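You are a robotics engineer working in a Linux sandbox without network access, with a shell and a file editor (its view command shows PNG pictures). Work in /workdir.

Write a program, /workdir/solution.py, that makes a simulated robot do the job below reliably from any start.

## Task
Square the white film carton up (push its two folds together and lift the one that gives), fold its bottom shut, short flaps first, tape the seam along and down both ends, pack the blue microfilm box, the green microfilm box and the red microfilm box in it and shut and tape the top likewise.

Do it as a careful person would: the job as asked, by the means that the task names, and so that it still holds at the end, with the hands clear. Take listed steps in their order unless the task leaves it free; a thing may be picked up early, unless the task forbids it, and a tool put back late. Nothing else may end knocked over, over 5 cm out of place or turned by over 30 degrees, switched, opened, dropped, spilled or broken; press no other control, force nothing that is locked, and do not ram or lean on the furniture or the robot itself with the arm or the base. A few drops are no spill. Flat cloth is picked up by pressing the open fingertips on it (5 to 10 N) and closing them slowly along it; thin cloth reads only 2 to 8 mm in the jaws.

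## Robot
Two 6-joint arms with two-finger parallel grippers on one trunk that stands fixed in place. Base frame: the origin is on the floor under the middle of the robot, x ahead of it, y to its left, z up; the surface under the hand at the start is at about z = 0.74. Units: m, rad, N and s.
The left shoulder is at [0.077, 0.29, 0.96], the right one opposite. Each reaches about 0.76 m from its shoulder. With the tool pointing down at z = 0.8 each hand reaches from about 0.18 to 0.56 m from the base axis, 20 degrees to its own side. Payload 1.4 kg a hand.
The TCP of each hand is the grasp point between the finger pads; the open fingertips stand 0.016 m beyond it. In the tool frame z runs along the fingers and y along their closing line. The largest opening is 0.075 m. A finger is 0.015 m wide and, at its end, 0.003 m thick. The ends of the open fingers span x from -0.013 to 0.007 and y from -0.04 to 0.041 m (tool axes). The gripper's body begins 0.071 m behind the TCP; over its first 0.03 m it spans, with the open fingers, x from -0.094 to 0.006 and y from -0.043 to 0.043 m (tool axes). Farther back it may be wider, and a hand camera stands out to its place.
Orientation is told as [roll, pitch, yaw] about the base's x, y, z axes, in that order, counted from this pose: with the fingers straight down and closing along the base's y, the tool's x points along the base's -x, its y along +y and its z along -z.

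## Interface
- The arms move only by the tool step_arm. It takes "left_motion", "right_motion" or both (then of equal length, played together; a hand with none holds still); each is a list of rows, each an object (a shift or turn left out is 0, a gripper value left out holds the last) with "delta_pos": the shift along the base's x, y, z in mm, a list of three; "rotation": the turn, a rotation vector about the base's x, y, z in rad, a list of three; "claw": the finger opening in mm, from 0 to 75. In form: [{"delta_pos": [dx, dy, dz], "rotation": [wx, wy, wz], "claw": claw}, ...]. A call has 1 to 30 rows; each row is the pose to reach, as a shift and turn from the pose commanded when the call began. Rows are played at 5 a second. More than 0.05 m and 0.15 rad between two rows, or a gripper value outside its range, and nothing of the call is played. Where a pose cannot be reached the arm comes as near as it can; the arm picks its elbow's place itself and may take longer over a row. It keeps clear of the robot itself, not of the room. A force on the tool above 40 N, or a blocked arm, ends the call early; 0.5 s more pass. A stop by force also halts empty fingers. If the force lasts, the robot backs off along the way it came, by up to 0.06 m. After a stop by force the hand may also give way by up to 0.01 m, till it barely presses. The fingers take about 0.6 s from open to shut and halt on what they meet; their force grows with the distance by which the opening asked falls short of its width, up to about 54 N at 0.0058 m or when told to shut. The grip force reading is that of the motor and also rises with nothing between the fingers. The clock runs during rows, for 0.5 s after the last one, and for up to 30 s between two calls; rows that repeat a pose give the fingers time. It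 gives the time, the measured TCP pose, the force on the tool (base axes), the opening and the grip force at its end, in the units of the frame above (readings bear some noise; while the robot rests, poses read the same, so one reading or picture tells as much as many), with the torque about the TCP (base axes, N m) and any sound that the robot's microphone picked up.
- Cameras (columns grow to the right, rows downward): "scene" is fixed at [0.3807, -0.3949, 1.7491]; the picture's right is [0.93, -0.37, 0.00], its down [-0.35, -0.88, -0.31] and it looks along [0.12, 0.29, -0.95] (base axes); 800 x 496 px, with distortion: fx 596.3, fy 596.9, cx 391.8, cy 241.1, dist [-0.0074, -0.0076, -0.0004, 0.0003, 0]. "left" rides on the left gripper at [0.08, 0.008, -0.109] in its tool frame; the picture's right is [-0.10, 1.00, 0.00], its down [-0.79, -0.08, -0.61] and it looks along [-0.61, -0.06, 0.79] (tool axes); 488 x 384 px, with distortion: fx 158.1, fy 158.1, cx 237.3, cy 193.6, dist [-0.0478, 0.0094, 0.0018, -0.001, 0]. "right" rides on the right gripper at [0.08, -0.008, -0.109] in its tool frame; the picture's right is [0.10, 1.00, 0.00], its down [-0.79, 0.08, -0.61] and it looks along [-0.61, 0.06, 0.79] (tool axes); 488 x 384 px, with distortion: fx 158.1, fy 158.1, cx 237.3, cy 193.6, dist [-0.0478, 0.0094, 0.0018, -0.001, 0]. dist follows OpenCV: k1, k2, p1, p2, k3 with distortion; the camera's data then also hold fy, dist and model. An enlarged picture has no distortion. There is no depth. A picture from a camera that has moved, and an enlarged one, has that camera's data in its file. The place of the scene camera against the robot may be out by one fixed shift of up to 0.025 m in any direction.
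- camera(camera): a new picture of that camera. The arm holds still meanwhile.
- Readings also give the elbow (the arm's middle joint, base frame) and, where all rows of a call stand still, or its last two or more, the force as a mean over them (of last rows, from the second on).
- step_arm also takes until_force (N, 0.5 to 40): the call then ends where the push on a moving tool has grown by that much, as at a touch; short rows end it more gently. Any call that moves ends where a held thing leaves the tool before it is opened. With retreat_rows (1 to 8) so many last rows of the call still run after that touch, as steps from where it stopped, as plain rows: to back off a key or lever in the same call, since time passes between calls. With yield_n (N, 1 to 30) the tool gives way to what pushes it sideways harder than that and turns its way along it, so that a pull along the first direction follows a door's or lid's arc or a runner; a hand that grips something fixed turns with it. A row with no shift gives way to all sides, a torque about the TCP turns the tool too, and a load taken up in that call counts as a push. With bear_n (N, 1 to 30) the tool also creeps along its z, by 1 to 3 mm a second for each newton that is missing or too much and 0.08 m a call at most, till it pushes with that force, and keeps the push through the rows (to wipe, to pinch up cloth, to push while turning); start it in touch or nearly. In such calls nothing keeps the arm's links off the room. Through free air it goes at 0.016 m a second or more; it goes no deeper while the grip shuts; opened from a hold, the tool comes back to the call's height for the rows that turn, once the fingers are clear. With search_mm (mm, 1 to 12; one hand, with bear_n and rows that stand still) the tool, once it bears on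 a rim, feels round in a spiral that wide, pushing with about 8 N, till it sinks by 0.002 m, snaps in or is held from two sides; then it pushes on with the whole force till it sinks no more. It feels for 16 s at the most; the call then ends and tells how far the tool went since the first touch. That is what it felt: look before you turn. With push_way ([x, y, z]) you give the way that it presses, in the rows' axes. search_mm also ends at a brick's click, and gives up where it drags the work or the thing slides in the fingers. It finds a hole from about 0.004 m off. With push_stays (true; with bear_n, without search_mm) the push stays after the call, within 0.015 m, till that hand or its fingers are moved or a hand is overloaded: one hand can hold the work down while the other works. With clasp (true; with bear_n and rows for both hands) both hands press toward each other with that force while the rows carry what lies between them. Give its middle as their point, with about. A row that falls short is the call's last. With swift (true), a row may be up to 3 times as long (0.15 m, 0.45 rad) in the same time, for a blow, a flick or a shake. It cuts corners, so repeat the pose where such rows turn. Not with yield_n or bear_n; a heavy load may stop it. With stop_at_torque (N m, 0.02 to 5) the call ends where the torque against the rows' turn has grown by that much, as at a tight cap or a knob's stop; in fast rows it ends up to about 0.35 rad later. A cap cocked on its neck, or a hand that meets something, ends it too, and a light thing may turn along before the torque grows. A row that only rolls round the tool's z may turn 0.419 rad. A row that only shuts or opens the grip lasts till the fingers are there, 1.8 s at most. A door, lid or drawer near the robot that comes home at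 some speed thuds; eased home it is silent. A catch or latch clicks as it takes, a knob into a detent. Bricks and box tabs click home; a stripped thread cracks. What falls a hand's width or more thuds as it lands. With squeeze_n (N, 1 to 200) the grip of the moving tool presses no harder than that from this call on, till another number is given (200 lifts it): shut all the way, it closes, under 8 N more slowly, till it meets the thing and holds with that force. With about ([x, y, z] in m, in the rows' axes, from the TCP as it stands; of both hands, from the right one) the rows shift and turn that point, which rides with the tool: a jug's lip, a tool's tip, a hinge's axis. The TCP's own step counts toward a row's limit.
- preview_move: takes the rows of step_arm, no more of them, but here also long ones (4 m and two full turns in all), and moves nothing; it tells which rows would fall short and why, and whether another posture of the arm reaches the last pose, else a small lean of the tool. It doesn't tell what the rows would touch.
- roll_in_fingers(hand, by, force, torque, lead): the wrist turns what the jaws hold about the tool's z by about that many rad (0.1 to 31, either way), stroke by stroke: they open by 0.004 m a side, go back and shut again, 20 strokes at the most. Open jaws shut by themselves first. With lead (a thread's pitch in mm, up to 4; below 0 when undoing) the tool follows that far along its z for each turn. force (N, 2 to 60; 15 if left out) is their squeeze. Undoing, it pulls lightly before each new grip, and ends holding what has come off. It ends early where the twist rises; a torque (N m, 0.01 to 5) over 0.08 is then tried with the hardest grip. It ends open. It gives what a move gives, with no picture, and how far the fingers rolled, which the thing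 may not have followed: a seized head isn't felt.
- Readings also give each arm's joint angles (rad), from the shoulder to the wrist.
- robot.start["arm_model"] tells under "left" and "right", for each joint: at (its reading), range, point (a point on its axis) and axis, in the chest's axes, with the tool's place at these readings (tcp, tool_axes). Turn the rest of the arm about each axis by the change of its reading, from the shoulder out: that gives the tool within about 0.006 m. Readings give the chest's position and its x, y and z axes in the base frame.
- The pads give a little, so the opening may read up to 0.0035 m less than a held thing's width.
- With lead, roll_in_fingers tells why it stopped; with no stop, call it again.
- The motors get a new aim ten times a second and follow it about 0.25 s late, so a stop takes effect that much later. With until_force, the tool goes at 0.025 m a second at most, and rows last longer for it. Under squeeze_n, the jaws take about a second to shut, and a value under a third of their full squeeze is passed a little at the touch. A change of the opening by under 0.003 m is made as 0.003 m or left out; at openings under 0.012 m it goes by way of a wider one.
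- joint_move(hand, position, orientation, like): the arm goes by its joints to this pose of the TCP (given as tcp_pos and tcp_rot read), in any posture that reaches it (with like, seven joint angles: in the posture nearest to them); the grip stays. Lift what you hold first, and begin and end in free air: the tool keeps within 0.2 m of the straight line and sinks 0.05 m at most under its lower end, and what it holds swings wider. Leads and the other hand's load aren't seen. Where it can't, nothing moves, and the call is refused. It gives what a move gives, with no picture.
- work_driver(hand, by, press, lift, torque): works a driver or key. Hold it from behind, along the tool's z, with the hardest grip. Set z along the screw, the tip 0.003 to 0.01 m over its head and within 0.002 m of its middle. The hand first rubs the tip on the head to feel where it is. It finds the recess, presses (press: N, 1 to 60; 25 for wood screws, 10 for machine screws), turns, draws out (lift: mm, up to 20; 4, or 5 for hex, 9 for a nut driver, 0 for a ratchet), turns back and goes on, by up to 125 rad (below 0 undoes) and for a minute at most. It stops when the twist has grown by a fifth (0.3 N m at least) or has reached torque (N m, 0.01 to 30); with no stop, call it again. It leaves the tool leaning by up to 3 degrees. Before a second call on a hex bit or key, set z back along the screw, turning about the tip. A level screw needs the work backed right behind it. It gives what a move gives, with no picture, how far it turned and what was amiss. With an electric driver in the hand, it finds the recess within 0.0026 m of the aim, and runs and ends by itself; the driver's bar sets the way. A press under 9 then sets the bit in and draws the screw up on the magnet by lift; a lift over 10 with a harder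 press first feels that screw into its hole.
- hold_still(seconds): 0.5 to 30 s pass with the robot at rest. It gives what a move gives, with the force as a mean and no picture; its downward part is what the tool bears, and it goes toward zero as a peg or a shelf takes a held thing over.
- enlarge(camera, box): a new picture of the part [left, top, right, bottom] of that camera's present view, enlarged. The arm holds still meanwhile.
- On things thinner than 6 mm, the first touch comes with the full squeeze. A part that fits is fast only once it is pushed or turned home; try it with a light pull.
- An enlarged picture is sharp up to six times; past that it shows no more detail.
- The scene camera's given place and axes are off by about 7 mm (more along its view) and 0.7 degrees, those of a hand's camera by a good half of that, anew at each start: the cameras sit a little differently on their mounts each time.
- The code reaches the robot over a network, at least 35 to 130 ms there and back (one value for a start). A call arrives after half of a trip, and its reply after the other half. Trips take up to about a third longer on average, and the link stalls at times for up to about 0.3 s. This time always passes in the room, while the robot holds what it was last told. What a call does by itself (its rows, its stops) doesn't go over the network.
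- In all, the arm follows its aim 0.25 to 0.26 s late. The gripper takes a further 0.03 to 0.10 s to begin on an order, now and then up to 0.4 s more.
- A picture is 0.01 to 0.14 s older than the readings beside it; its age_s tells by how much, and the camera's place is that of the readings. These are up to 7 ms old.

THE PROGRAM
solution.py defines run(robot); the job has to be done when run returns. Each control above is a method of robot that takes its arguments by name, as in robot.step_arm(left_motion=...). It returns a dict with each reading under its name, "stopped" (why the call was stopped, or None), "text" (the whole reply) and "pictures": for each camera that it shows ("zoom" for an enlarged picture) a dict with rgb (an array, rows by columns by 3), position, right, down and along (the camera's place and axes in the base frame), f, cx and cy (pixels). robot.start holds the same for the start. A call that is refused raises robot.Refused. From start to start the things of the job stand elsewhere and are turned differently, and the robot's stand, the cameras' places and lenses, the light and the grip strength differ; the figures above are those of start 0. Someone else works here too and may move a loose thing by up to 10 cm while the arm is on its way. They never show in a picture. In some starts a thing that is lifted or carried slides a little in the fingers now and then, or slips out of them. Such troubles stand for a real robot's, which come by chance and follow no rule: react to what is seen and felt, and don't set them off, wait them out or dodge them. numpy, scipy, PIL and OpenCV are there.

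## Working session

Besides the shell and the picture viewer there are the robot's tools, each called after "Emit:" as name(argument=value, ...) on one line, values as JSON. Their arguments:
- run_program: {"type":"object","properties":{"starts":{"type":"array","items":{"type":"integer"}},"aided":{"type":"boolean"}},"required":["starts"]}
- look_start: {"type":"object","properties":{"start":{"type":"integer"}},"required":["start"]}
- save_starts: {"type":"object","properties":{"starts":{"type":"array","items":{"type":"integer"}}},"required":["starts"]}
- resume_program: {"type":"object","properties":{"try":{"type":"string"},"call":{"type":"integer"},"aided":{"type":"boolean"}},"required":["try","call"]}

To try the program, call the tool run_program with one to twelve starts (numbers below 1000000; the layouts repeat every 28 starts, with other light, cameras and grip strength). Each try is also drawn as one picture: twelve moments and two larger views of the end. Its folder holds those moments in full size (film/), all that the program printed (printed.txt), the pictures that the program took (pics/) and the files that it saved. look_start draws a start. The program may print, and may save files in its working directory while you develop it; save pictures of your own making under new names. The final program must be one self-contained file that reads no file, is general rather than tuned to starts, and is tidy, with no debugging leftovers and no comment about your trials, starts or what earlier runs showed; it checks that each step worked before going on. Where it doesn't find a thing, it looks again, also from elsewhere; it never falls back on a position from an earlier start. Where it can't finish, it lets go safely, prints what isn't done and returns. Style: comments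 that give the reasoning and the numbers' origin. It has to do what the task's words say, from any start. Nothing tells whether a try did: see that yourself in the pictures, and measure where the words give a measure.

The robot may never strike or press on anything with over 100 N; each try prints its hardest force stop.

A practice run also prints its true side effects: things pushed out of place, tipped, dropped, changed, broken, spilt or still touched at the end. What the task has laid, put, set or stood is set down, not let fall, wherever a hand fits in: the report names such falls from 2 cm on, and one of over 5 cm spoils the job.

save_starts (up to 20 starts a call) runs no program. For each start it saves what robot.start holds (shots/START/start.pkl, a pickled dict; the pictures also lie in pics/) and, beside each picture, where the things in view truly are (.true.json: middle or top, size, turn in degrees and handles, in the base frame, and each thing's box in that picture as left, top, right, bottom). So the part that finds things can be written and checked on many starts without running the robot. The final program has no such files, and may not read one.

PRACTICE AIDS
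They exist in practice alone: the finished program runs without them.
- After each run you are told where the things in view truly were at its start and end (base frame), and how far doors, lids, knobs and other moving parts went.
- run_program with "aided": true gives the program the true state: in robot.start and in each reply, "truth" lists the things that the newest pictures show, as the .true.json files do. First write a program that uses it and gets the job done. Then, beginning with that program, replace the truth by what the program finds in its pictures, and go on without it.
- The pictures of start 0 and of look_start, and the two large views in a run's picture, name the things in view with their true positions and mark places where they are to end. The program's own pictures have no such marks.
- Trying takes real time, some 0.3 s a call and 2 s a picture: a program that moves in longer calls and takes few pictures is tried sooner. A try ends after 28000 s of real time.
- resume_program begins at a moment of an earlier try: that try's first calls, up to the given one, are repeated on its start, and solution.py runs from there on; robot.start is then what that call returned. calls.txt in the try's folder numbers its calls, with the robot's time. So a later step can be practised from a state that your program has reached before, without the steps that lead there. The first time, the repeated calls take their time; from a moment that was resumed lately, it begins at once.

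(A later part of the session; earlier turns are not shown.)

View /workdir/v/a.jpg

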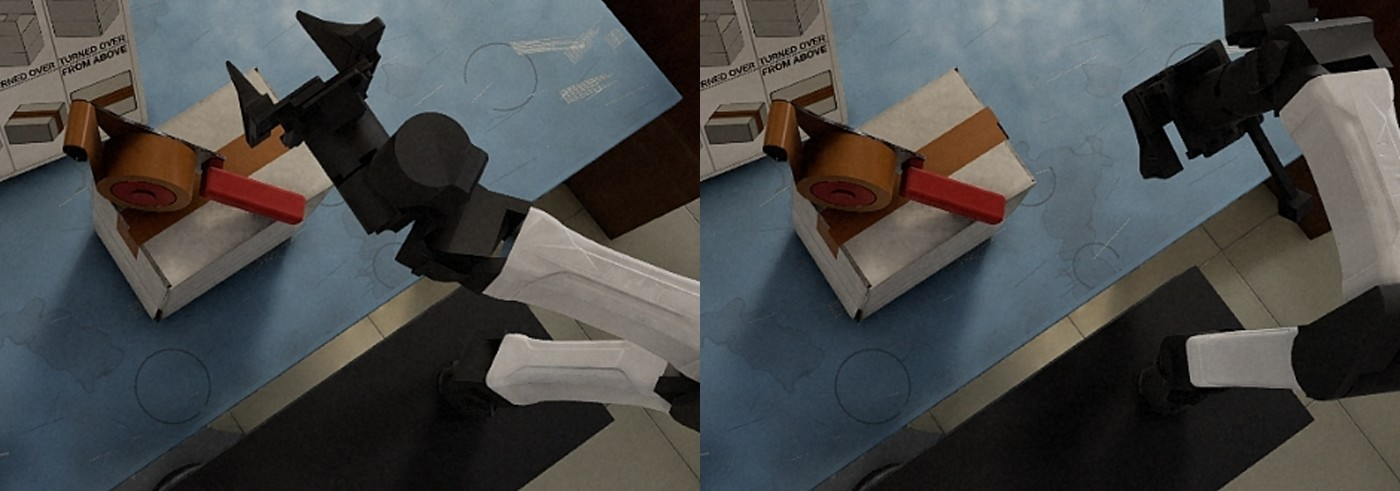

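```bash
cd /workdir && cat p/35_view.py | sed -n 1,214p
```

```text
# ---------------------------------------------------------------- pictures

CORNERS = np.array([(x, y, z) for x in (-1, 1) for y in (-1, 1) for z in (-1, 1)], float)


def block(T, half):
    return app(T, CORNERS * half)


def drum(middle, radius, half):
    return np.array([middle + radius * rot(EZ, a)[:, 0] + z * EZ
                     for a in np.arange(20) * np.pi / 10 for z in (-half, half)])


def placed(parts):
    return lambda T: [app(T, part) for part in parts]


def grown(mask, pixels):
    """A mask made larger by so many pixels, or smaller if below zero."""
    disc = cv2.getStructuringElement(cv2.MORPH_ELLIPSE, (2 * abs(pixels) + 1,) * 2)
    return (cv2.dilate if pixels > 0 else cv2.erode)(mask.astype(np.uint8), disc) > 0


def patches(mask, least):
    """The pixels of each connected patch of at least that many, the largest first."""
    _, labels, stats, _ = cv2.connectedComponentsWithStats(mask.astype(np.uint8))
    area = stats[1:, cv2.CC_STAT_AREA]
    return [np.argwhere(labels == i + 1)[:, ::-1] for i in np.argsort(-area) if area[i] >= least]


class View:
    """A picture freed of its distortion and sorted into colours.

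    Colours are told by two log ratios, blue to red and green to both, which shade does not change. They
    are counted from the table's, which takes out the camera's cast. On that scale card and labels lie at
    (-0.45, 0), the boxes at (0.6, 0), (-0.2, 0.5) and (-1.6, -0.5), and tape at (-1.65, 0.1); the limits
    below lie about halfway between."""

    def __init__(self, picture, fix, bare, tint=None):
        """bare(view) gives pixels that should mostly show the bare table. If these are few, tint stands in:
        the table's colour in that camera's last picture."""
        self.K = np.array([[picture["f"], 0, picture["cx"]], [0, picture.get("fy", picture["f"]), picture["cy"]],
                           [0, 0, 1]])
        self.T = fix @ pose(picture["position"], axes(picture["along"], picture["right"]))
        rgb = cv2.undistort(picture["rgb"], self.K, np.array(picture.get("dist", np.zeros(5)), float))
        rgb = cv2.GaussianBlur(rgb.astype(np.float32), (0, 0), 0.7)
        self.light = rgb.max(2)
        self.edges = cv2.Canny(rgb[..., 0].astype(np.uint8), 30, 60, L2gradient=True) > 0
        self.shape = self.light.shape
        self.x, self.y, _ = self.on_level(np.dstack(np.indices(self.shape)[::-1]), TABLE).transpose(2, 0, 1)
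        red, green, blue = np.log(rgb + 6).transpose(2, 0, 1)
        values = np.dstack([blue - red, green - (red + blue) / 2, self.light])
        sample = values[bare(self) & (self.light > 50)]
        if len(sample) > (300 if tint is None else 3000):
            bluer = np.abs(sample[:, 0] - np.percentile(sample[:, 0], 75)) < 0.2       # the rest may be card
            tint = np.median(sample[bluer], 0)
        if tint is None:
            raise Failed("the table is not in view")
        self.tint = tint
        u, v, light = ((values - tint * [1, 1, 0]) / [1, 1, tint[2]]).transpose(2, 0, 1)
        lit, plain = light > 0.22, np.abs(v) < 0.14
        self.blueness, self.greenness = u, v
        self.colour = {"table": lit & plain & (u > -0.23) & (u < 0.3),
                       "white": (light > 0.42) & plain & (u < -0.23) & (u > -0.9),
                       "blue": lit & plain & (u > 0.36),
                       "green": lit & (v > 0.24) & (u > -0.8),
                       "red": lit & (v < -0.22) & (u < -0.7),
                       "orange": lit & (v > -0.2) & (u < -1.0)}
        # The floor is as pale as card and the furniture as brown as tape, so only the table's outline counts.
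        near = (self.x > 0.1) & (self.x < 1.2) & (np.abs(self.y) < 1.1)
        found = patches(grown(self.colour["table"] & near, -2), 100)
        large = [patch for patch in found if len(patch) > len(found[0]) / 30] or [np.zeros((1, 2), int)]
        self.outline = cv2.convexHull(np.vstack(large))[:, 0]
        self.open = self.fill(self.outline)

    def fill(self, pixels):
        return cv2.fillConvexPoly(np.zeros(self.shape, np.uint8), cv2.convexHull(pixels), 1) > 0

    def px(self, points):
        c = (np.asarray(points, float) - self.T[:3, 3]) @ self.T[:3, :3]
        return c[..., :2] / np.maximum(c[..., 2:], 0.01) * self.K[[0, 1], [0, 1]] + self.K[:2, 2]

    def on_level(self, pixels, z):
        """Where the rays through these pixels come down to the height z."""
        flat = (np.asarray(pixels, float) - self.K[:2, 2]) / self.K[[0, 1], [0, 1]]
        rays = flat @ self.T[:3, :2].T + self.T[:3, 2]
        return self.T[:3, 3] + rays * (z - self.T[2, 3]) / np.minimum(rays[..., 2:], -1e-3)

    def cover(self, parts):
        """The pixels that these convex parts fill."""
        mask = np.zeros(self.shape, np.uint8)
        for part in filter(len, map(self.ahead, parts)):
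            corners = np.rint(16 * np.clip(self.px(part), -5000, 5000)).astype(np.int32)
            cv2.fillConvexPoly(mask, cv2.convexHull(corners), 1, shift=4)
        return mask.view(bool)

    def ahead(self, part):
        """The corners of as much of a convex part as lies before the camera."""
        depth = (part - self.T[:3, 3]) @ self.T[:3, 2] - 0.02
        cuts = [part[i] + (part[k] - part[i]) * depth[i] / (depth[i] - depth[k])
                for i in np.flatnonzero(depth > 0) for k in np.flatnonzero(depth <= 0)]
        return np.vstack([part[depth > 0], *cuts])

    def cover_balls(self, balls, extra):
        mask = np.zeros(self.shape, np.uint8)
        depth = (balls[:, :3] - self.T[:3, 3]) @ self.T[:3, 2]
        for (u, v), radius, d in zip(self.px(balls[:, :3]), balls[:, 3], depth):
            if d > 0.05:
                cv2.circle(mask, (int(u), int(v)), int((radius + extra) * self.K[0, 0] / d), 1, -1)
        return mask.view(bool)

    def votes(self, wanted, hidden=False, doubtful=False):
        """+1 where a pixel speaks for a thing of the wanted colours, -1 where the table shows, else 0."""
        plus = np.any([self.colour[name] for name in wanted], axis=0) & self.open & np.logical_not(doubtful)
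        return (plus.astype(np.float32) - self.colour["table"]) * np.logical_not(hidden)

    def total(self, votes, parts):
        corners = [np.clip(self.px(part), -2000, 2000) for part in parts]
        every = np.vstack(corners)
        low = np.maximum(every.min(0), 0).astype(int)
        high = np.maximum(every.max(0) + 2, 0).astype(int)
        votes = votes[low[1]:high[1], low[0]:high[0]]
        if not votes.size:
            return 0.0
        mask = np.zeros(votes.shape, np.uint8)
        for c in corners:
            cv2.fillConvexPoly(mask, cv2.convexHull(np.rint(16 * (c - low)).astype(np.int32)), 1, shift=4)
        return cv2.mean(votes, mask)[0] * cv2.countNonZero(mask)

    def share(self, votes, part, unseen=0.0):
        """The mean vote over a part; as much of it as lies outside the picture counts as `unseen`."""
        inside = self.cover([part])
        seen = min(inside.sum() / self.area(part), 1.0)
        return seen * votes[inside].sum() / max(inside.sum(), 1) + (1 - seen) * unseen

    def area(self, part):
        return cv2.contourArea(cv2.convexHull(self.px(part).astype(np.float32))) + 1

    def match(self, votes, parts):
        """Shares of the parts' outline where the picture bears it out, and where it speaks against it."""
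        inside = self.cover(parts)
        width = max(2, int(math.sqrt(inside.sum()) / 30))
        rim, ring = grown(inside, -width) & ~grown(inside, -2 * width), grown(inside, 2 * width) & ~grown(inside, width)
        if rim.sum() < 20 or ring.sum() < 20:
            return 0.0, 1.0
        return (min((votes[rim] > 0).mean(), (votes[ring] < 0).mean()),
                (votes[rim] < 0).mean() + (votes[ring] > 0).mean())


def climb(score, start, steps, rounds=5):
    """The best score near start and where it is, in steps that are halved from round to round. Each step
    from start costs a few pixels' worth, so that what the picture can't tell stays as it was."""
    start, steps = np.array(start, float), np.array(steps, float)
    best, value = start, score(start)
    moves = [s * e for e in np.diag(steps) for s in (-1, 1)]
    moves += [a + b for a in moves[:2] for b in moves[2:4]]
    for halving in range(rounds):
        better = True
        while better:
            better = False
            for move in moves:
                trial = best + move / 2 ** halving
                result = score(trial) - 3 * np.linalg.norm((trial - start) / steps)
                if result > value:
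                    best, value, better = trial, result, True
    return value, best


def xy_yaw(T):
    return np.array([T[0, 3], T[1, 3], yaw_of(T)])


def fit_pose(view, terms, guesses, rounds=5):
    """The pose on a level, starting from each of the guesses, at which the parts of all terms (pairs of
    votes and a function giving the parts for a pose) gather the most votes."""
    z = guesses[0][2, 3]

    def score(p):
        T = flat_pose(*p, z)
        return sum(view.total(votes, parts(T)) for votes, parts in terms)

    rough = max((climb(score, xy_yaw(T), (0.016, 0.016, 0.16), 2) for T in guesses), key=lambda r: r[0])[1]
    return flat_pose(*climb(score, rough, (0.008, 0.008, 0.08), rounds)[1], z)


def find_tips(view, empty, T):
    """The pixel at which the shut fingertips of a tool, read to be at T, truly show; None if unsure.
    Fingers are what is no longer blue over the table, or far darker than any shadow over card."""
    wedge = app(T, [(x, s * half, z) for z, slant, half in ((0.016, -0.0035, 0.002), (0, -0.019, 0.004))
                    for x in (slant, 0.007) for s in (-1, 1)])
    tip = view.px(app(T, TIP))
    along = unit(tip - view.px(T[:3, 3]))
    mm = view.K[0, 0] / np.linalg.norm(app(T, TIP) - view.T[:3, 3]) / 1000

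    def end(pixels):
        reach = pixels @ along
        middle = pixels[reach > reach.max() - 5 * mm].mean(0)
        return middle + along * (reach.max() - middle @ along)

    blue, card = grown(empty.colour["table"], -1), empty.colour["white"] & empty.open
    fingers = blue & (view.blueness < empty.blueness - 0.12) | card & (view.light < 0.62 * empty.light)
    # The camera may be out by 25 + 7 mm, and by 0.7 degrees at a metre.
    near = cv2.circle(np.zeros(view.shape, np.uint8), tip.astype(int), int(75 * mm), 1, -1) > 0
    found = patches(grown(grown(fingers & near, 1), -1), 150 * mm * mm)
    if not found:
        return None
    point = end(found[0])
    ahead = cv2.circle(np.zeros(view.shape, np.uint8), point.astype(int), int(8 * mm), 1, -1) > 0
    if (near & (blue | card))[ahead].mean() < 0.9:
        return None
    return tip + point - end(np.argwhere(view.cover([wedge]))[:, ::-1]) + 0.5 * along
```

```bash
cd /workdir && ls && wc -l p/*.py && cat p/60_job.py
```

```text
__pycache__
cal.pkl
cal.py
cal2.py
cal3.py
cal4.py
cal5.py
d
dev.py
dry.py
dry2.py
dry_a.txt
dry_b.txt
e1.py
e2.py
ed.py
fl.py
lay.py
lay0.py
layouts.pkl
layouts0.pkl
lg.sh
mk.py
old
ov.py
p
p_bak086
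p_bak087
p_bak088
p_bak092
p_bak095
p_bak096
p_bak098
p_bak100
p_bak104
p_bak107
pics
rd.py
runs
sh.py
shots
sm.sh
solution.py
src
st2.py
st3.py
start0
t1.py
t10.py
t11.py
t12.py
t13.py
t14.py
t15.py
t16.py
t17.py
t18.py
t19.py
t2.py
t20.py
t21.py
t22.py
t23.py
t24.py
t25.py
t26.py
t27.py
t28.py
t29.py
t3.py
t4.py
t5.py
t6.py
t7.py
t9.py
tg.py
tl.py
tp.py
tr.py
v
   123 p/00_geo.py
   179 p/10_arm.py
   221 p/20_hands.py
   207 p/30_things.py
   214 p/35_view.py
    77 p/37_fit.py
   328 p/40_eyes.py
   222 p/50_carry.py
   107 p/55_tape.py
   650 p/60_job.py
  2328 total


# ---------------------------------------------------------------- the job

BENCH_Y = -0.16         # the carton is taped here, where the right hand can lead the gun round both ends
PACK_Y = 0.09           # and packed here, where the left hand reaches straight down into all of it
SLOTS = (-0.062, 0, 0.062)     # along the carton: room for a finger between boxes, and for the gripper at the ends
CARTON_WEIGHT = 1.2
CLEAR_Y = 0.27          # while it is squared, the carton leans out to y = 0.245


class Job(Carrier):
    def __init__(self, robot):
        super().__init__(robot)
        self.packed = []
        self.levels = 3 * CARD, 0.0        # of the flat carton and of the table, as the fingertips feel them

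    def flat_place(self):
        """Flat, the carton is 0.286 m deep; that fits between the table's edge and the leaflet."""
        return flat_pose(max(0.46, self.front + 0.15), BENCH_Y, 0, TABLE)

    def standing_place(self):
        """A turn of 5 degrees keeps both arms away from their joints' stops while folding and taping."""
        return flat_pose(max(0.45, self.front + 0.1), BENCH_Y, rad(5), TABLE)

    def packing_place(self):
        return flat_pose(max(0.39, self.front + 0.1), PACK_Y, 0, TABLE)

    def survey(self):
        if not self.calibrated:
            self.calibrate()
        view = self.view()
        self.read_table(view)
        seen = {colour: spot_box(view, colour) for colour in COLOURS}
        self.loose = {colour: T for colour, T in seen.items() if T is not None}
        self.find_carton()
        for name in KINDS:
            if name not in self.loose:
                self.find(name)

    def park_gun(self):
        """Lay the gun out of the right arm's way, and turned so that it can be taken for taping."""
        self.bring_gun(self.free("gun", [flat_pose(max(0.36, self.front + 0.06), y, rad(yaw), TABLE + GUN_HALF[2])
                                         for y in (-0.67, -0.65, -0.63) for yaw in (30, 40)], 0.015))

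    def park_boxes(self):
        """Stand the boxes where they leave room for the work, and can be taken from straight above."""
        carton = Carton(self.packing_place(), True, lower=SHUT)
        # A straight hand reaches 0.55 m out; a deep stand leaves just room for three boxes in a row.
        first = max(self.front + 0.028, 0.28)
        xs = np.arange(first, 0.551, min(0.085, (0.55 - first) / 2))
        row = [flat_pose(x, y, rad(yaw), TABLE + BOX[2]) for between_them in (0, 0.02, 0.04, 0.06)
               for y in (0.35, 0.33, 0.4, 0.45) for x in xs + between_them for yaw in (90, 270)]

        def parked(colour, T):
            later = Room({**{name: box for name, box in self.obstacles().items()
                             if not name.startswith((colour, "carton"))}, **carton.plates()})
            corners = block(T, BOX)
            return (corners[:, 1].min() > CLEAR_Y and corners[:, 1].max() < self.left_edge + 0.01
                    and any(self.fits(colour, T, grip, later, 0.004) for grip in PACKING_GRIPS))

        for _ in range(6):
            for colour in COLOURS:
                if colour not in self.packed and colour not in self.loose:
                    self.find(colour)
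            waiting = [c for c in COLOURS if c not in self.packed and not parked(c, self.loose[c])]
            if not waiting:
                return
            plans = []
            for colour in waiting:
                places = [T for T in self.free(colour, row, 0.03) if parked(colour, T)]
                if plan := self.plan_shift(colour, self.loose[colour], BOX_GRIPS, [places]):
                    plans.append((plan[0], self.loose[colour][1, 3], colour, places))
            if not plans:
                del self.loose[waiting[0]]
                raise Failed("no grip reaches the %s box" % waiting[0])
            _, _, colour, places = max(plans)      # the one with the most room round it, and of those the leftmost
            self.shift(colour, BOX_GRIPS, [places])
        raise Failed("the boxes are still in the way")

    def drag(self):
        """Slide the flat carton to the bench under a fingertip of each hand."""
        goal = self.flat_place()
        for _ in range(4):
            self.look()
            start = self.carton.place
            shift, turn = apart(start, goal)
            if shift < 0.022 and turn < rad(6):
                return

            def tip(hand, place, height, force=0.0):
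                point = app(place, [-0.03, spots[hand], height])
                out = (point - self.arm[hand].point[0]) * [1, 1, 0]
                lean = np.interp(np.linalg.norm(out), [0.4, 0.56, 0.6], [0, rad(22), rad(28)])
                T = tip_pose(point, axes(unit(out) * math.sin(lean) - EZ * math.cos(lean), -out))
                return self.pushing(hand, T, -force * EZ)

            # If the left hand can't reach it yet, the right one begins alone, on the carton's middle.
            spots = {"left": 0.07, "right": -0.2}
            if math.dist(app(start, [-0.03, 0.07, 0])[:2], self.arm["left"].point[0, :2]) > 0.6:
                spots = {"right": -WIDE}
            for hand in spots:
                self.travel(hand, tip(hand, start, 0.05), 0.0)
            self.check_carton()
            self.go(**{h: tip(h, start, 0.012) for h in spots}, step=0.01)
            self.go(**{h: tip(h, start, 0.004, 5) for h in spots}, step=0.004, rest=2)
            ends = {h: goal @ inv(start) @ self.at(h) for h in spots}
            self.go(**{h: [tip(h, between(start, goal, f), 0.004, 5) for f in np.linspace(0.1, 1, 10)] for h in spots},
                    step=0.012, rest=2)
            self.catch_up(ends)
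            self.carton.place = goal
            self.go(**{h: raised(self.at(h), 0.04) for h in spots}, step=0.01)
        raise Failed("the flat carton does not follow the fingers")

    def look(self):
        view = self.find_carton()
        self.check_boxes(view)
        return view

    def square(self):
        """The left fingertip holds the lower layer by the ledge where its long flap sticks out, 4 mm
        beyond the short flap above. The right one pushes the right fold toward the left one and, as it
        gives, lifts it along its arc. A crease only keeps 90 degrees after a bend to 135 held for 25 s."""
        if abs(self.carton.square - 90) <= 10:
            return
        if self.carton.square == FLAT:
            self.drag()
        place = self.carton.place

        def left(x, z):
            return place @ tip_pose([x, 0, z], leaning(1, 10, 28))

        def right(point, angle=0):
            tilt = np.interp(angle, [0, 50, 90, 170], [0.25, 0.6, 0.7, 0.4])
            pitch = np.interp(angle, [90, 130], [0.4, 0.2])        # its camera has to pass the left wrist
            return place @ tip_pose(point, rot(EX, tilt) @ rot(EY, -pitch) @ DOWN, (0, 0.003, 0.016))

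        def arc(angle, r=0.155):
            way = rot(EX, -rad(angle))
            return right([0, -LONG, 0.003] + way @ [0, -r, -np.interp(angle, [0, 20], [-low, 0.004])], angle)

        self.travel("left", left(-0.11 if self.carton.square == FLAT else -0.165, 0.04), 0.0)
        self.travel("right", right([0, -0.308, 0.04]), 0.0)
        self.check_carton()
        if self.carton.square == FLAT:
            # The fingertips are not quite where they are read, so both feel for their level first.
            self.go(left(-0.11, 0.022), right([0, -0.308, 0.014]), step=0.01)
            self.go(self.pushing("left", left(-0.11, 0.013), -12 * EZ), right([0, -0.308, -0.008]), step=0.004, rest=1)
            self.levels = app(self.at("left"), TIP)[2] - TABLE, app(self.at("right"), (0, 0.003, 0.016))[2] - TABLE
            log("    levels", *self.levels, app(inv(place) @ self.at("left"), TIP))  #D
            self.move("left", left(-0.11, self.levels[0] + 0.01), step=0.01)
        top, low = self.levels
        self.move("left", [left(-0.165, top + 0.01), left(-0.165, top - 0.004)], step=0.01)
        # It slides in till it nudges the short flap's edge. The ledge lies 7 mm below the top, the table 10.5 mm.
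        for x in (-0.134, -0.127, -0.12):
            self.move("left", left(x, top - 0.004), step=0.004)
            self.go(left(x + 0.002, top - 0.02), right([0, -0.303, low + 0.002]), step=0.004)
            log("    ledge", app(inv(place) @ self.at("left"), TIP) - top * EZ)  #D
            if app(self.at("left"), TIP)[2] - TABLE > top - 0.009:
                break
        self.maybe = [replace(self.carton, square=angle) for angle in (90, 80, 100, 65, 45, 25, FLAT)]
        self.move("right", [arc(angle) for angle in (*range(0, 20, 2), *range(20, 136, 5))], step=0.01)
        self.wait(25)
        self.move("right", [arc(angle) for angle in range(130, 74, -5)] + [arc(65, 0.2)])
        self.move("left", [left(-0.15, top + 0.03), left(-0.19, top + 0.06)], step=0.015)
        self.carton.square = 90.0
        self.withdraw("left")
        self.look()
        if abs(self.carton.square - 90) > 10:
            raise Failed("the carton has not stayed square")

    def stand_up(self, goal):
        """Raise the lying carton by its upper long flap, so that the end that faced the robot points up.
        That is mostly a roll of the wrist. Its far lower edge slides toward the robot meanwhile."""
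        if self.carton.standing:
            return
        after = replace(self.carton, place=goal, standing=True, square=90.0)
        depth = after.middle()[2, 3] - TABLE
        start = self.carton.place @ pose([depth, -2 * WIDE * math.cos(rad(self.carton.square)), 0])

        def grip(angle, slant):
            edge = between(start, goal @ pose(-(WIDE + CARD) * EX), np.interp(angle, [10, 65], [0, 1]))
            middle = edge @ pose(EZ * np.interp(angle, [0, 10, 70, 90], [0, 0.008, 0.008, 0]), rot(EY, rad(angle - 90)))
            # The wrist's pitch ends short of the lying flap's level, so at first it bends that a little.
            return middle @ pose([WIDE + CARD, 0, depth]) @ edge_grip(slant, np.interp(angle, [0, 45], [22, 0]))

        def way(slant):
            poses = [grip(angle, slant) for angle in range(0, 91, 5)]
            return [moved(poses[0], -0.04 * start[:3, 0])] + poses + [moved(poses[-1], [0, 0.03, 0.035])]

        poses = max(map(way, range(55, 81, 5)), key=lambda poses: min(map(self.arm["left"].slack, poses)))
        self.withdraw("right")
        self.travel("left", poses[0], 0.055, margin=0.015)
        self.check_carton()
        self.move("left", poses[1], step=0.01)
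        self.grip_flaps("left")
        self.maybe = [after, replace(self.carton, place=moved(self.carton.place, -0.1 * EX))]
        self.move("left", [self.pushing("left", T, CARTON_WEIGHT / 2 * EZ) for T in poses[2:-2]] + [poses[-2]],
                  step=0.012, turn=0.045, rest=2)
        self.jaws("left", 0.024)
        self.move("left", poses[-1], step=0.012)
        self.carton = after
        self.look()
        if not self.carton.standing:
            raise Failed("the carton has fallen back")

    def in_place(self, goal, shift, turn):
        """Whether the standing carton is this near to goal. With folded flaps it can't be moved across."""
        x, y = (inv(goal) @ self.carton.place)[:2, 3]
        return math.hypot(x * (self.carton.upper == OPEN), y) < shift and apart(self.carton.place, goal)[1] < rad(turn)

    def bring_carton(self, goal):
        """Bring the standing carton to goal. More than 30 mm or 7 degrees off, the arms can't work on it."""
        for shift, turn in ((0.018, 4), (0.022, 5), (0.03, 7)):
            if self.in_place(goal, shift, turn):
                return
            (self.carry_carton if self.carton.upper == OPEN else self.slide_carton)(goal)
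            self.look()
        raise Failed("the carton does not stay where it is put")

    def carry_carton(self, goal):
        """Carry it by its two open short flaps."""
        before, after = self.carton, replace(self.carton, place=goal)
        weight = CARTON_WEIGHT + sum(KINDS[colour].weight for colour in self.packed)

        def grips(carton, lift=0.0):
            return [self.pushing(h, raised(carton.middle() @ flap_grip(SIDE[h]), lift),
                                 (lift > 0) * weight / 2 * EZ, (0, 0, 0)) for h in HANDS]

        for hand, T in zip(HANDS, grips(before)):
            self.travel(hand, backed(T, 0.055), 0.055, margin=0.015)
        self.check_carton()
        self.go(*grips(before), step=0.012)
        self.grip_flaps(*HANDS)
        self.go(*map(list, zip(grips(before, 0.01), grips(after, 0.01))), step=0.012, turn=0.05, rest=1)
        self.go(*grips(after), step=0.005, rest=1)
        self.go(claw=dict.fromkeys(HANDS, 0.03), rest=3)
        self.go(*[backed(self.aim[h], 0.055) for h in HANDS], step=0.02)
        self.carton = after

    def slide_carton(self, goal):
        """Folded flaps give no grip, so it is turned and slid between both hands' fingertips, the harder the
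        fuller it is. These are slippery, and only move it along its length."""
        def tips(place, gap=0.0, press=0.0):
            middle = replace(self.carton, place=place).middle()
            return [self.pushing(h, middle @ prod(SIDE[h], gap), -SIDE[h] * press * place[:3, 1]) for h in HANDS]

        start = self.carton.place
        aligned = pose(start[:3, 3], goal[:3, :3])
        end = aligned @ pose(EY * app(inv(aligned), goal[:3, 3]))
        for hand, T in zip(HANDS, tips(start, 0.03)):
            self.travel(hand, T, JAWS_OPEN, margin=0.015)
        self.check_carton()
        way = [tips(place, press=4 + 2 * len(self.packed)) for place in (start, aligned, end)]
        self.go(*map(list, zip(*way)), step=0.007, turn=0.04, rest=2)
        self.go(*map(list, zip(tips(end), tips(end, 0.03))), step=0.008)
        self.carton.place = end

    def grip_flaps(self, *hands):
        self.go(claw=dict.fromkeys(hands, 0.0), rest=2, squeeze_n=30)
        self.wait(0.5)
        self.check_flaps(*hands)

    def check_flaps(self, *hands):
        """A flap reads 3 mm in the jaws; less if it has slid out, more if it has jammed and prises them open."""
        log("    flap", *[self.width(h) for h in hands])  #D
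< truncated lines 360-458 >
...The left hand stays on them till they are taped."""
        self.bring_carton(self.standing_place())
        if self.carton.upper[1] < 50:
            self.crease(108 if self.carton.lower == OPEN else 100)        # with boxes inside they go no deeper
        self.look()
        top = self.carton.top()
        if not self.carton.taped:
            self.fold_far_flap(top)
            if self.carton.upper[0] < 20:
                self.crease_near_flap(top)
        self.hold_lid(top)

    def check_down(self, hand, top):
        """The fingertips are as low as the lid only if the flap under them is shut."""
        tip = app(inv(top) @ self.at(hand), TIP)
        log("    down", hand, tip)  #D
        if not -0.008 < tip[2] < CARD + 0.008:
            raise Failed("a long flap is not shut")

    def swing(self, top, side, first, last):
        """Fold the long flap that the left jaws hold from one angle to another."""
        angles = np.linspace(first, last, abs(last - first) // 5 + 1)[1:]
        self.move("left", [top @ long_grip(side, angle) for angle in angles])
        self.check_flaps("left")

    def fold_far_flap(self, top):
        """The left hand folds it over the short flaps, and the right one takes over and keeps it down.
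        It jams on the edge of a short flap that is still 10 mm up, so at first these are held down."""
        near, _, far, _ = self.carton.upper
        self.travel("left", top @ backed(long_grip(1, far), 0.06), 0.042, margin=0.018)
        if far < 35:
            self.travel("right", top @ presser(0.08), 0.0, margin=0.015)
        self.check_carton()
        if far < 35:
            self.move("right", self.pushing("right", top @ presser(-0.003), -4.5 * EZ), step=0.01, rest=1)
        self.move("left", top @ long_grip(1, far), step=0.01)
        self.grip_flaps("left")
        if far < 35:
            self.swing(top, 1, far, 25)
            self.swing(top, 1, 25, 45)
            self.move("right", top @ presser(0.09), step=0.02)
        self.swing(top, 1, 45, 75)
        self.carton.upper = (near, 90, 73, 90)
        # Any steeper, the flap's spring would drive the carton out from under the fingertips.
        self.travel("right", top @ anchor(73, 0.025), 0.0, margin=0.012)
        self.move("right", self.pushing("right", top @ anchor(73), -6 * EZ), step=0.008, rest=1)
        self.jaws("left", 0.012)
        self.go(raised(top @ backed(long_grip(1, 73), 0.06), 0.004), self.pushing("right", top @ anchor(78), -8 * EZ),
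                step=0.01)
        self.move("right", self.pushing("right", top @ anchor(90), -14 * EZ), step=0.006, rest=2)
        self.carton.upper = (near, 90, 90, 90)
        self.check_down("right", top)

    def crease_near_flap(self, top):
        """A fingertip can't fold a fresh long flap: it would shove the carton round instead."""
        self.travel("left", top @ backed(long_grip(-1, 0), 0.06), 0.042, margin=0.012)
        self.move("left", top @ long_grip(-1, 0), step=0.01)
        self.grip_flaps("left")
        self.swing(top, -1, 0, 75)
        self.wait(6)
        self.swing(top, -1, 75, 45)
        self.jaws("left", 0.016)
        self.move("left", top @ backed(long_grip(-1, 45), 0.06), step=0.012)
        self.carton.upper = (SPRUNG, 90, 90, 90)

    def hold_lid(self, top):
        """One left fingertip folds the near flap down, which takes 5 N; the other lands on the far one."""
        if self.carton.taped:
            self.travel("left", top @ holder(90, 0.03), STRADDLE, margin=0.012)
            way = [(90, 0), (90, 12)]
        else:
            self.travel("left", raised(top @ holder(25), 0.03), STRADDLE, margin=0.012)
            way = [(25, 0), (36, 2), *((angle, 4.5) for angle in range(45, 91, 5)), (90, 12)]
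        aims = [self.pushing("left", top @ holder(angle), -force * top[:3, :3] @ on_flap(-EX, 0, angle, 0)[2])
                for angle, force in way]
        self.move("left", aims, step=0.008, rest=2)
        self.check_down("left", top)
        self.bear("left", -15 * EZ)
        self.carton.upper = SHUT
        if not self.carton.taped:
            self.let_up("right")
            self.bear("left", -15 * EZ)
        self.find_carton(enough=0.15)          # the left arm may hide most of it
        self.check_down("left", self.carton.top())

    def tape(self):
        """Tape the seam, unless only laying the gun down went wrong, and see that it is covered."""
        if not self.carton.sealed:
            self.lead_gun()
        view = self.look()
        seam = view.px(app(self.carton.top(), [(0, y, CARD) for y in np.linspace(-0.11, 0.11, 23)])).astype(int)
        covered = grown(view.colour["orange"], 3)[seam[:, 1], seam[:, 0]].mean()
        log("    covered", covered)  #D
        if covered < 0.85:
            self.carton.sealed = False
            raise Failed("the tape does not cover the seam")

    def lead_gun(self):
        """Lead the gun's roller up the right end wall, along the seam and down the left end wall."""
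        self.park_gun()
        if not self.in_place(self.standing_place(), 0.03, 7):
            self.let_go()
        if "left" not in self.pressing:
            self.close()
        self.grip("gun", lambda T: TAPING_GRIP)
        park, top = self.held["right"][2], self.carton.top()
        gun = Taper(self, top)
        self.lift("right")
        gun.watch(0.02)                        # so early, a fresh grip costs little
        wall, lid = LONG + CARD + ROLLER_R, CARD + ROLLER_R
        points = [(-wall, z, -20) for z in np.arange(-0.05, 0.04, 0.006)]
        self.travel("right", gun.tool(points[0], -0.04 * EY), margin=0.02, step=0.03)
        self.check_carton()
        gun.watch(0.02)
        gun.feel(points[0], -EY)
        felt = gun.offset[1]                   # pressing bends the arm, so the light touch tells more
        end = gun.lay(points, -EY, TAIL)
        # The flaps' cut edges would catch the roller, so it is lifted round the corners.
        gun.lead(gun.aim(end, -EY, 0.004))
        # The tail is last heard 8 mm under the edge; if it was later, the gun has slid down in the fingers.
        gun.offset[1:] = felt, max(end[1] + 0.008, 0)
        points = [(y, lid, 15) for y in np.arange(-0.11, -0.05, 0.006)]
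        gun.lead(gun.aim((-wall - 0.004, lid + 0.014, -10)), gun.aim(points[0], EZ, 0.016))
        gun.feel(points[0], EZ, start=0.006)
        end = gun.lay(points, EZ, TAIL + 2)
        # The tape now holds the flaps, and the left hand gets out of the way.
        self.carton.taped = True
        self.let_up("left")
        self.withdraw("left", 0.0)
        ys = [*np.arange(end[0] + 0.01, 0.07, 0.01), *np.arange(0.075, 0.14, 0.005)]
        end = gun.lay([(y, lid, np.interp(y, [-0.03, 0.07], [15, 80])) for y in ys], EZ, TAIL + SEAM)
        gun.offset[1] += end[0] - (LONG - 0.01)
        points = [(wall, z, 95) for z in np.arange(-0.006, -0.076, -0.008)]
        gun.lead(gun.aim((LONG - 0.01, lid + 0.012, 85)), gun.aim((wall + 0.016, lid + 0.008, 90)),
                 gun.aim(points[0], EY, 0.016))
        # The carton would slide away from the roller on its end wall, so the left hand comes back on the lid.
        self.travel("left", top @ steadier(0.025), margin=0.015)
        self.move("left", [top @ steadier(), self.pushing("left", top @ steadier(), -10 * EZ)], step=0.006, rest=1)
        self.check_down("left", top)
        self.bear("left", -14 * EZ)
        gun.feel(points[0], EY, start=0.01)
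        z = gun.lay(points, EY, 2 * TAIL + SEAM)[1] - 0.004
        gun.lead(gun.aim((wall, z, 95), EY, 0, ROLLER_FORCE), gun.aim((wall + 0.004, z, 95)),
                 gun.aim((wall + 0.03, z + 0.01, 92)))
        self.carton.sealed = True
        self.let_up("left")
        self.withdraw("left")
        # The tape parts at the blade as the gun is carried off. That goes back the way it came, 30 mm clear of
        # the carton; a way round it would be at arm's length, and twice as long.
        way = [(wall + 0.03, lid + 0.02, 85), (0.07, lid + 0.03, 70), (0.02, lid + 0.03, 45), (-0.03, lid + 0.03, 15),
               (-wall - 0.05, lid + 0.03, -10), (-wall - 0.06, -0.02, -20)]
        for k, point in enumerate(way):  #D
            self.move("right", gun.aim(point), step=0.025); log("    back", point, self.heard, self.reply["right_ft_force"])  #D
            dev_drop(self, k)  #D
        way = way[-1:]  #D
        self.move("right", [gun.aim(point) for point in way], step=0.025)
        self.set_down("right", park)

    def pack(self):
        """Stand the boxes side by side across the carton. High up the arm only reaches with a leaning
        hand, and only the carton's left end; so each box goes in there and straightens on the way down."""
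        for colour, y in zip(COLOURS, SLOTS):
            if colour in self.packed:
                continue
            self.bring_carton(self.packing_place())

            def choose(T):
                room = self.room([colour])
                return max(PACKING_GRIPS, key=lambda grip: self.fits(colour, T, grip, room, 0.004))

            def over(y, height):
                T = self.carton.place @ flat_pose(-0.016, y, np.pi * (grip[0, 0] > 0), 2 * CARD + BOX[2]) @ grip
                lean = np.interp(height, [0.02, 0.22], [0, rad(28)])
                return pose(T[:3, 3] + EZ * height, rot(self.carton.place[:3, 1], -lean) @ T[:3, :3])

            self.take(colour, choose)
            grip = self.held["left"][1]
            self.travel("left", over(SLOTS[-1], 0.225), margin=0.016, step=0.03)
            self.check_carton()
            self.check_grip("left")
            way = [over(SLOTS[-1], height) for height in np.linspace(0.205, 0.025, 10)] + [over(y, 0.02)]
            self.move("left", [self.pushing("left", T) for T in way], step=0.012)
            self.lower("left", over(y, 0.001))
            log("    in", app(inv(over(y, 0)), self.at("left")[:3, 3]), self.reply["left_ft_force"])  #D
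            self.check_grip("left")
            if apart(self.at("left"), over(y, 0))[0] > 0.018:
                raise Failed("the %s box does not go down into the carton" % colour)
            self.release("left")
            self.jaws("left", 0.052)
            self.packed.append(colour)
            self.move("left", [over(y, 0.045), over(SLOTS[-1], 0.06), over(SLOTS[-1], 0.15)], step=0.02)
        self.look()

    def return_gun(self):
        """A tilted hand can take the gun from farther than it can lay it flat; then it comes as near as it can."""
        if "gun" in self.home:
            home = self.home["gun"]
            nearer = unit((self.arm["right"].point[0] - home[:3, 3]) * [1, 1, 0])

            def near(shift, turn):
                return [moved(home, nearer * shift) @ flat_pose(0, 0, rad(side * turn)) for side in (-1, 1)]

            self.bring_gun([home] + near(0.008, 6), near(0.015, 15), near(0.03, 20))
        for hand in HANDS:
            self.withdraw(hand)

    def steps(self):
        return [("finding the things", self.survey),
                ("moving the tape gun aside", self.park_gun),
                ("moving the boxes aside", self.park_boxes),
                ("squaring the carton", self.square),
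                ("standing it bottom up", lambda: self.stand_up(self.standing_place())),
                ("folding the bottom shut", self.close),
                ("taping the bottom", self.tape),
                ("laying the tape gun aside", self.park_gun),
                ("laying the carton on its side", self.lay_down),
                ("standing it upright", lambda: self.stand_up(self.packing_place())),
                ("packing the boxes", self.pack),
                ("folding the top shut", self.close),
                ("taping the top", self.tape),
                ("putting the tape gun back", self.return_gun)]

    def free_hand(self, hand):
        """Take a hand off whatever it touches, and set down what it still holds."""
        if hand in self.held and self.width(hand) < KINDS[self.held[hand][0]].width - 0.008:
            self.release(hand)
        if hand in self.pressing:
            self.let_up(hand)
            self.move(hand, backed(self.aim[hand], 0.045), step=0.01)      # untaped flaps spring up by 55 mm
        elif self.gap(hand, "") < 0.015:
            self.move(hand, self.pushing(hand, self.at(hand)), step=0.01)
            if hand not in self.held:
                self.jaws(hand, min(self.width(hand) + 0.02, JAWS_OPEN))
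            self.back_off(hand)

    def let_go(self, keep_lid=False):
        """After a mishap: free both hands and bring them out of the way. The left one may stay on the lid."""
        hands = [h for h in HANDS if not (keep_lid and h in self.pressing and not self.carton.taped)]
        for hand in hands:
            with suppress(Exception):
                self.free_hand(hand)
        if "left" in hands and self.carton is not None and self.carton.upper[2] > SPRUNG and not self.carton.taped:
            self.carton.upper = (min(self.carton.upper[0], SPRUNG), 87, SPRUNG, 87)
        for hand in 2 * hands:                 # one arm may be in the other's way the first time
            with suppress(Exception):
                if hand in self.held:
                    self.set_down(hand, self.held[hand][2])
                self.withdraw(hand)

    def attempt(self, name, step):
        """Do a step; after a mishap let go, look again and go on from what is there. It is given up after
        five failures. A slip says little about the next try, so it counts as half of one."""
        failures, keep_lid = 0, False
        while failures < 5:
            try:
                if failures:
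                    self.let_go(keep_lid)
                    if self.calibrated:
                        self.look()
                if step not in (self.survey, self.park_gun, self.return_gun) and "left" not in self.pressing:
                    self.park_boxes()
                step()
                return True
            except Exception as trouble:       # whatever it is, the hands must not be left where they are
                print("Trouble with %s: %s." % (name, trouble))
                isinstance(trouble, Failed) or log(traceback.format_exc())  #D
                log("    TROUBLE", name, trouble)  #D
                self.view()  #D
                keep_lid = not failures or isinstance(trouble, Slipped)
                failures += 0.5 if isinstance(trouble, Slipped) else 1
        return False


def run(robot):
    job = Job(robot)
    steps = job.steps()
    for k, (name, step) in enumerate(steps):
        if not job.attempt(name, step):
            job.let_go()
            if step != job.return_gun:
                with suppress(Exception):
                    job.return_gun()
                    steps.pop()
            print("Not done: %s." % "; ".join(name for name, _ in steps[k:]))
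            return
    print("The carton is packed, shut and taped.")
```

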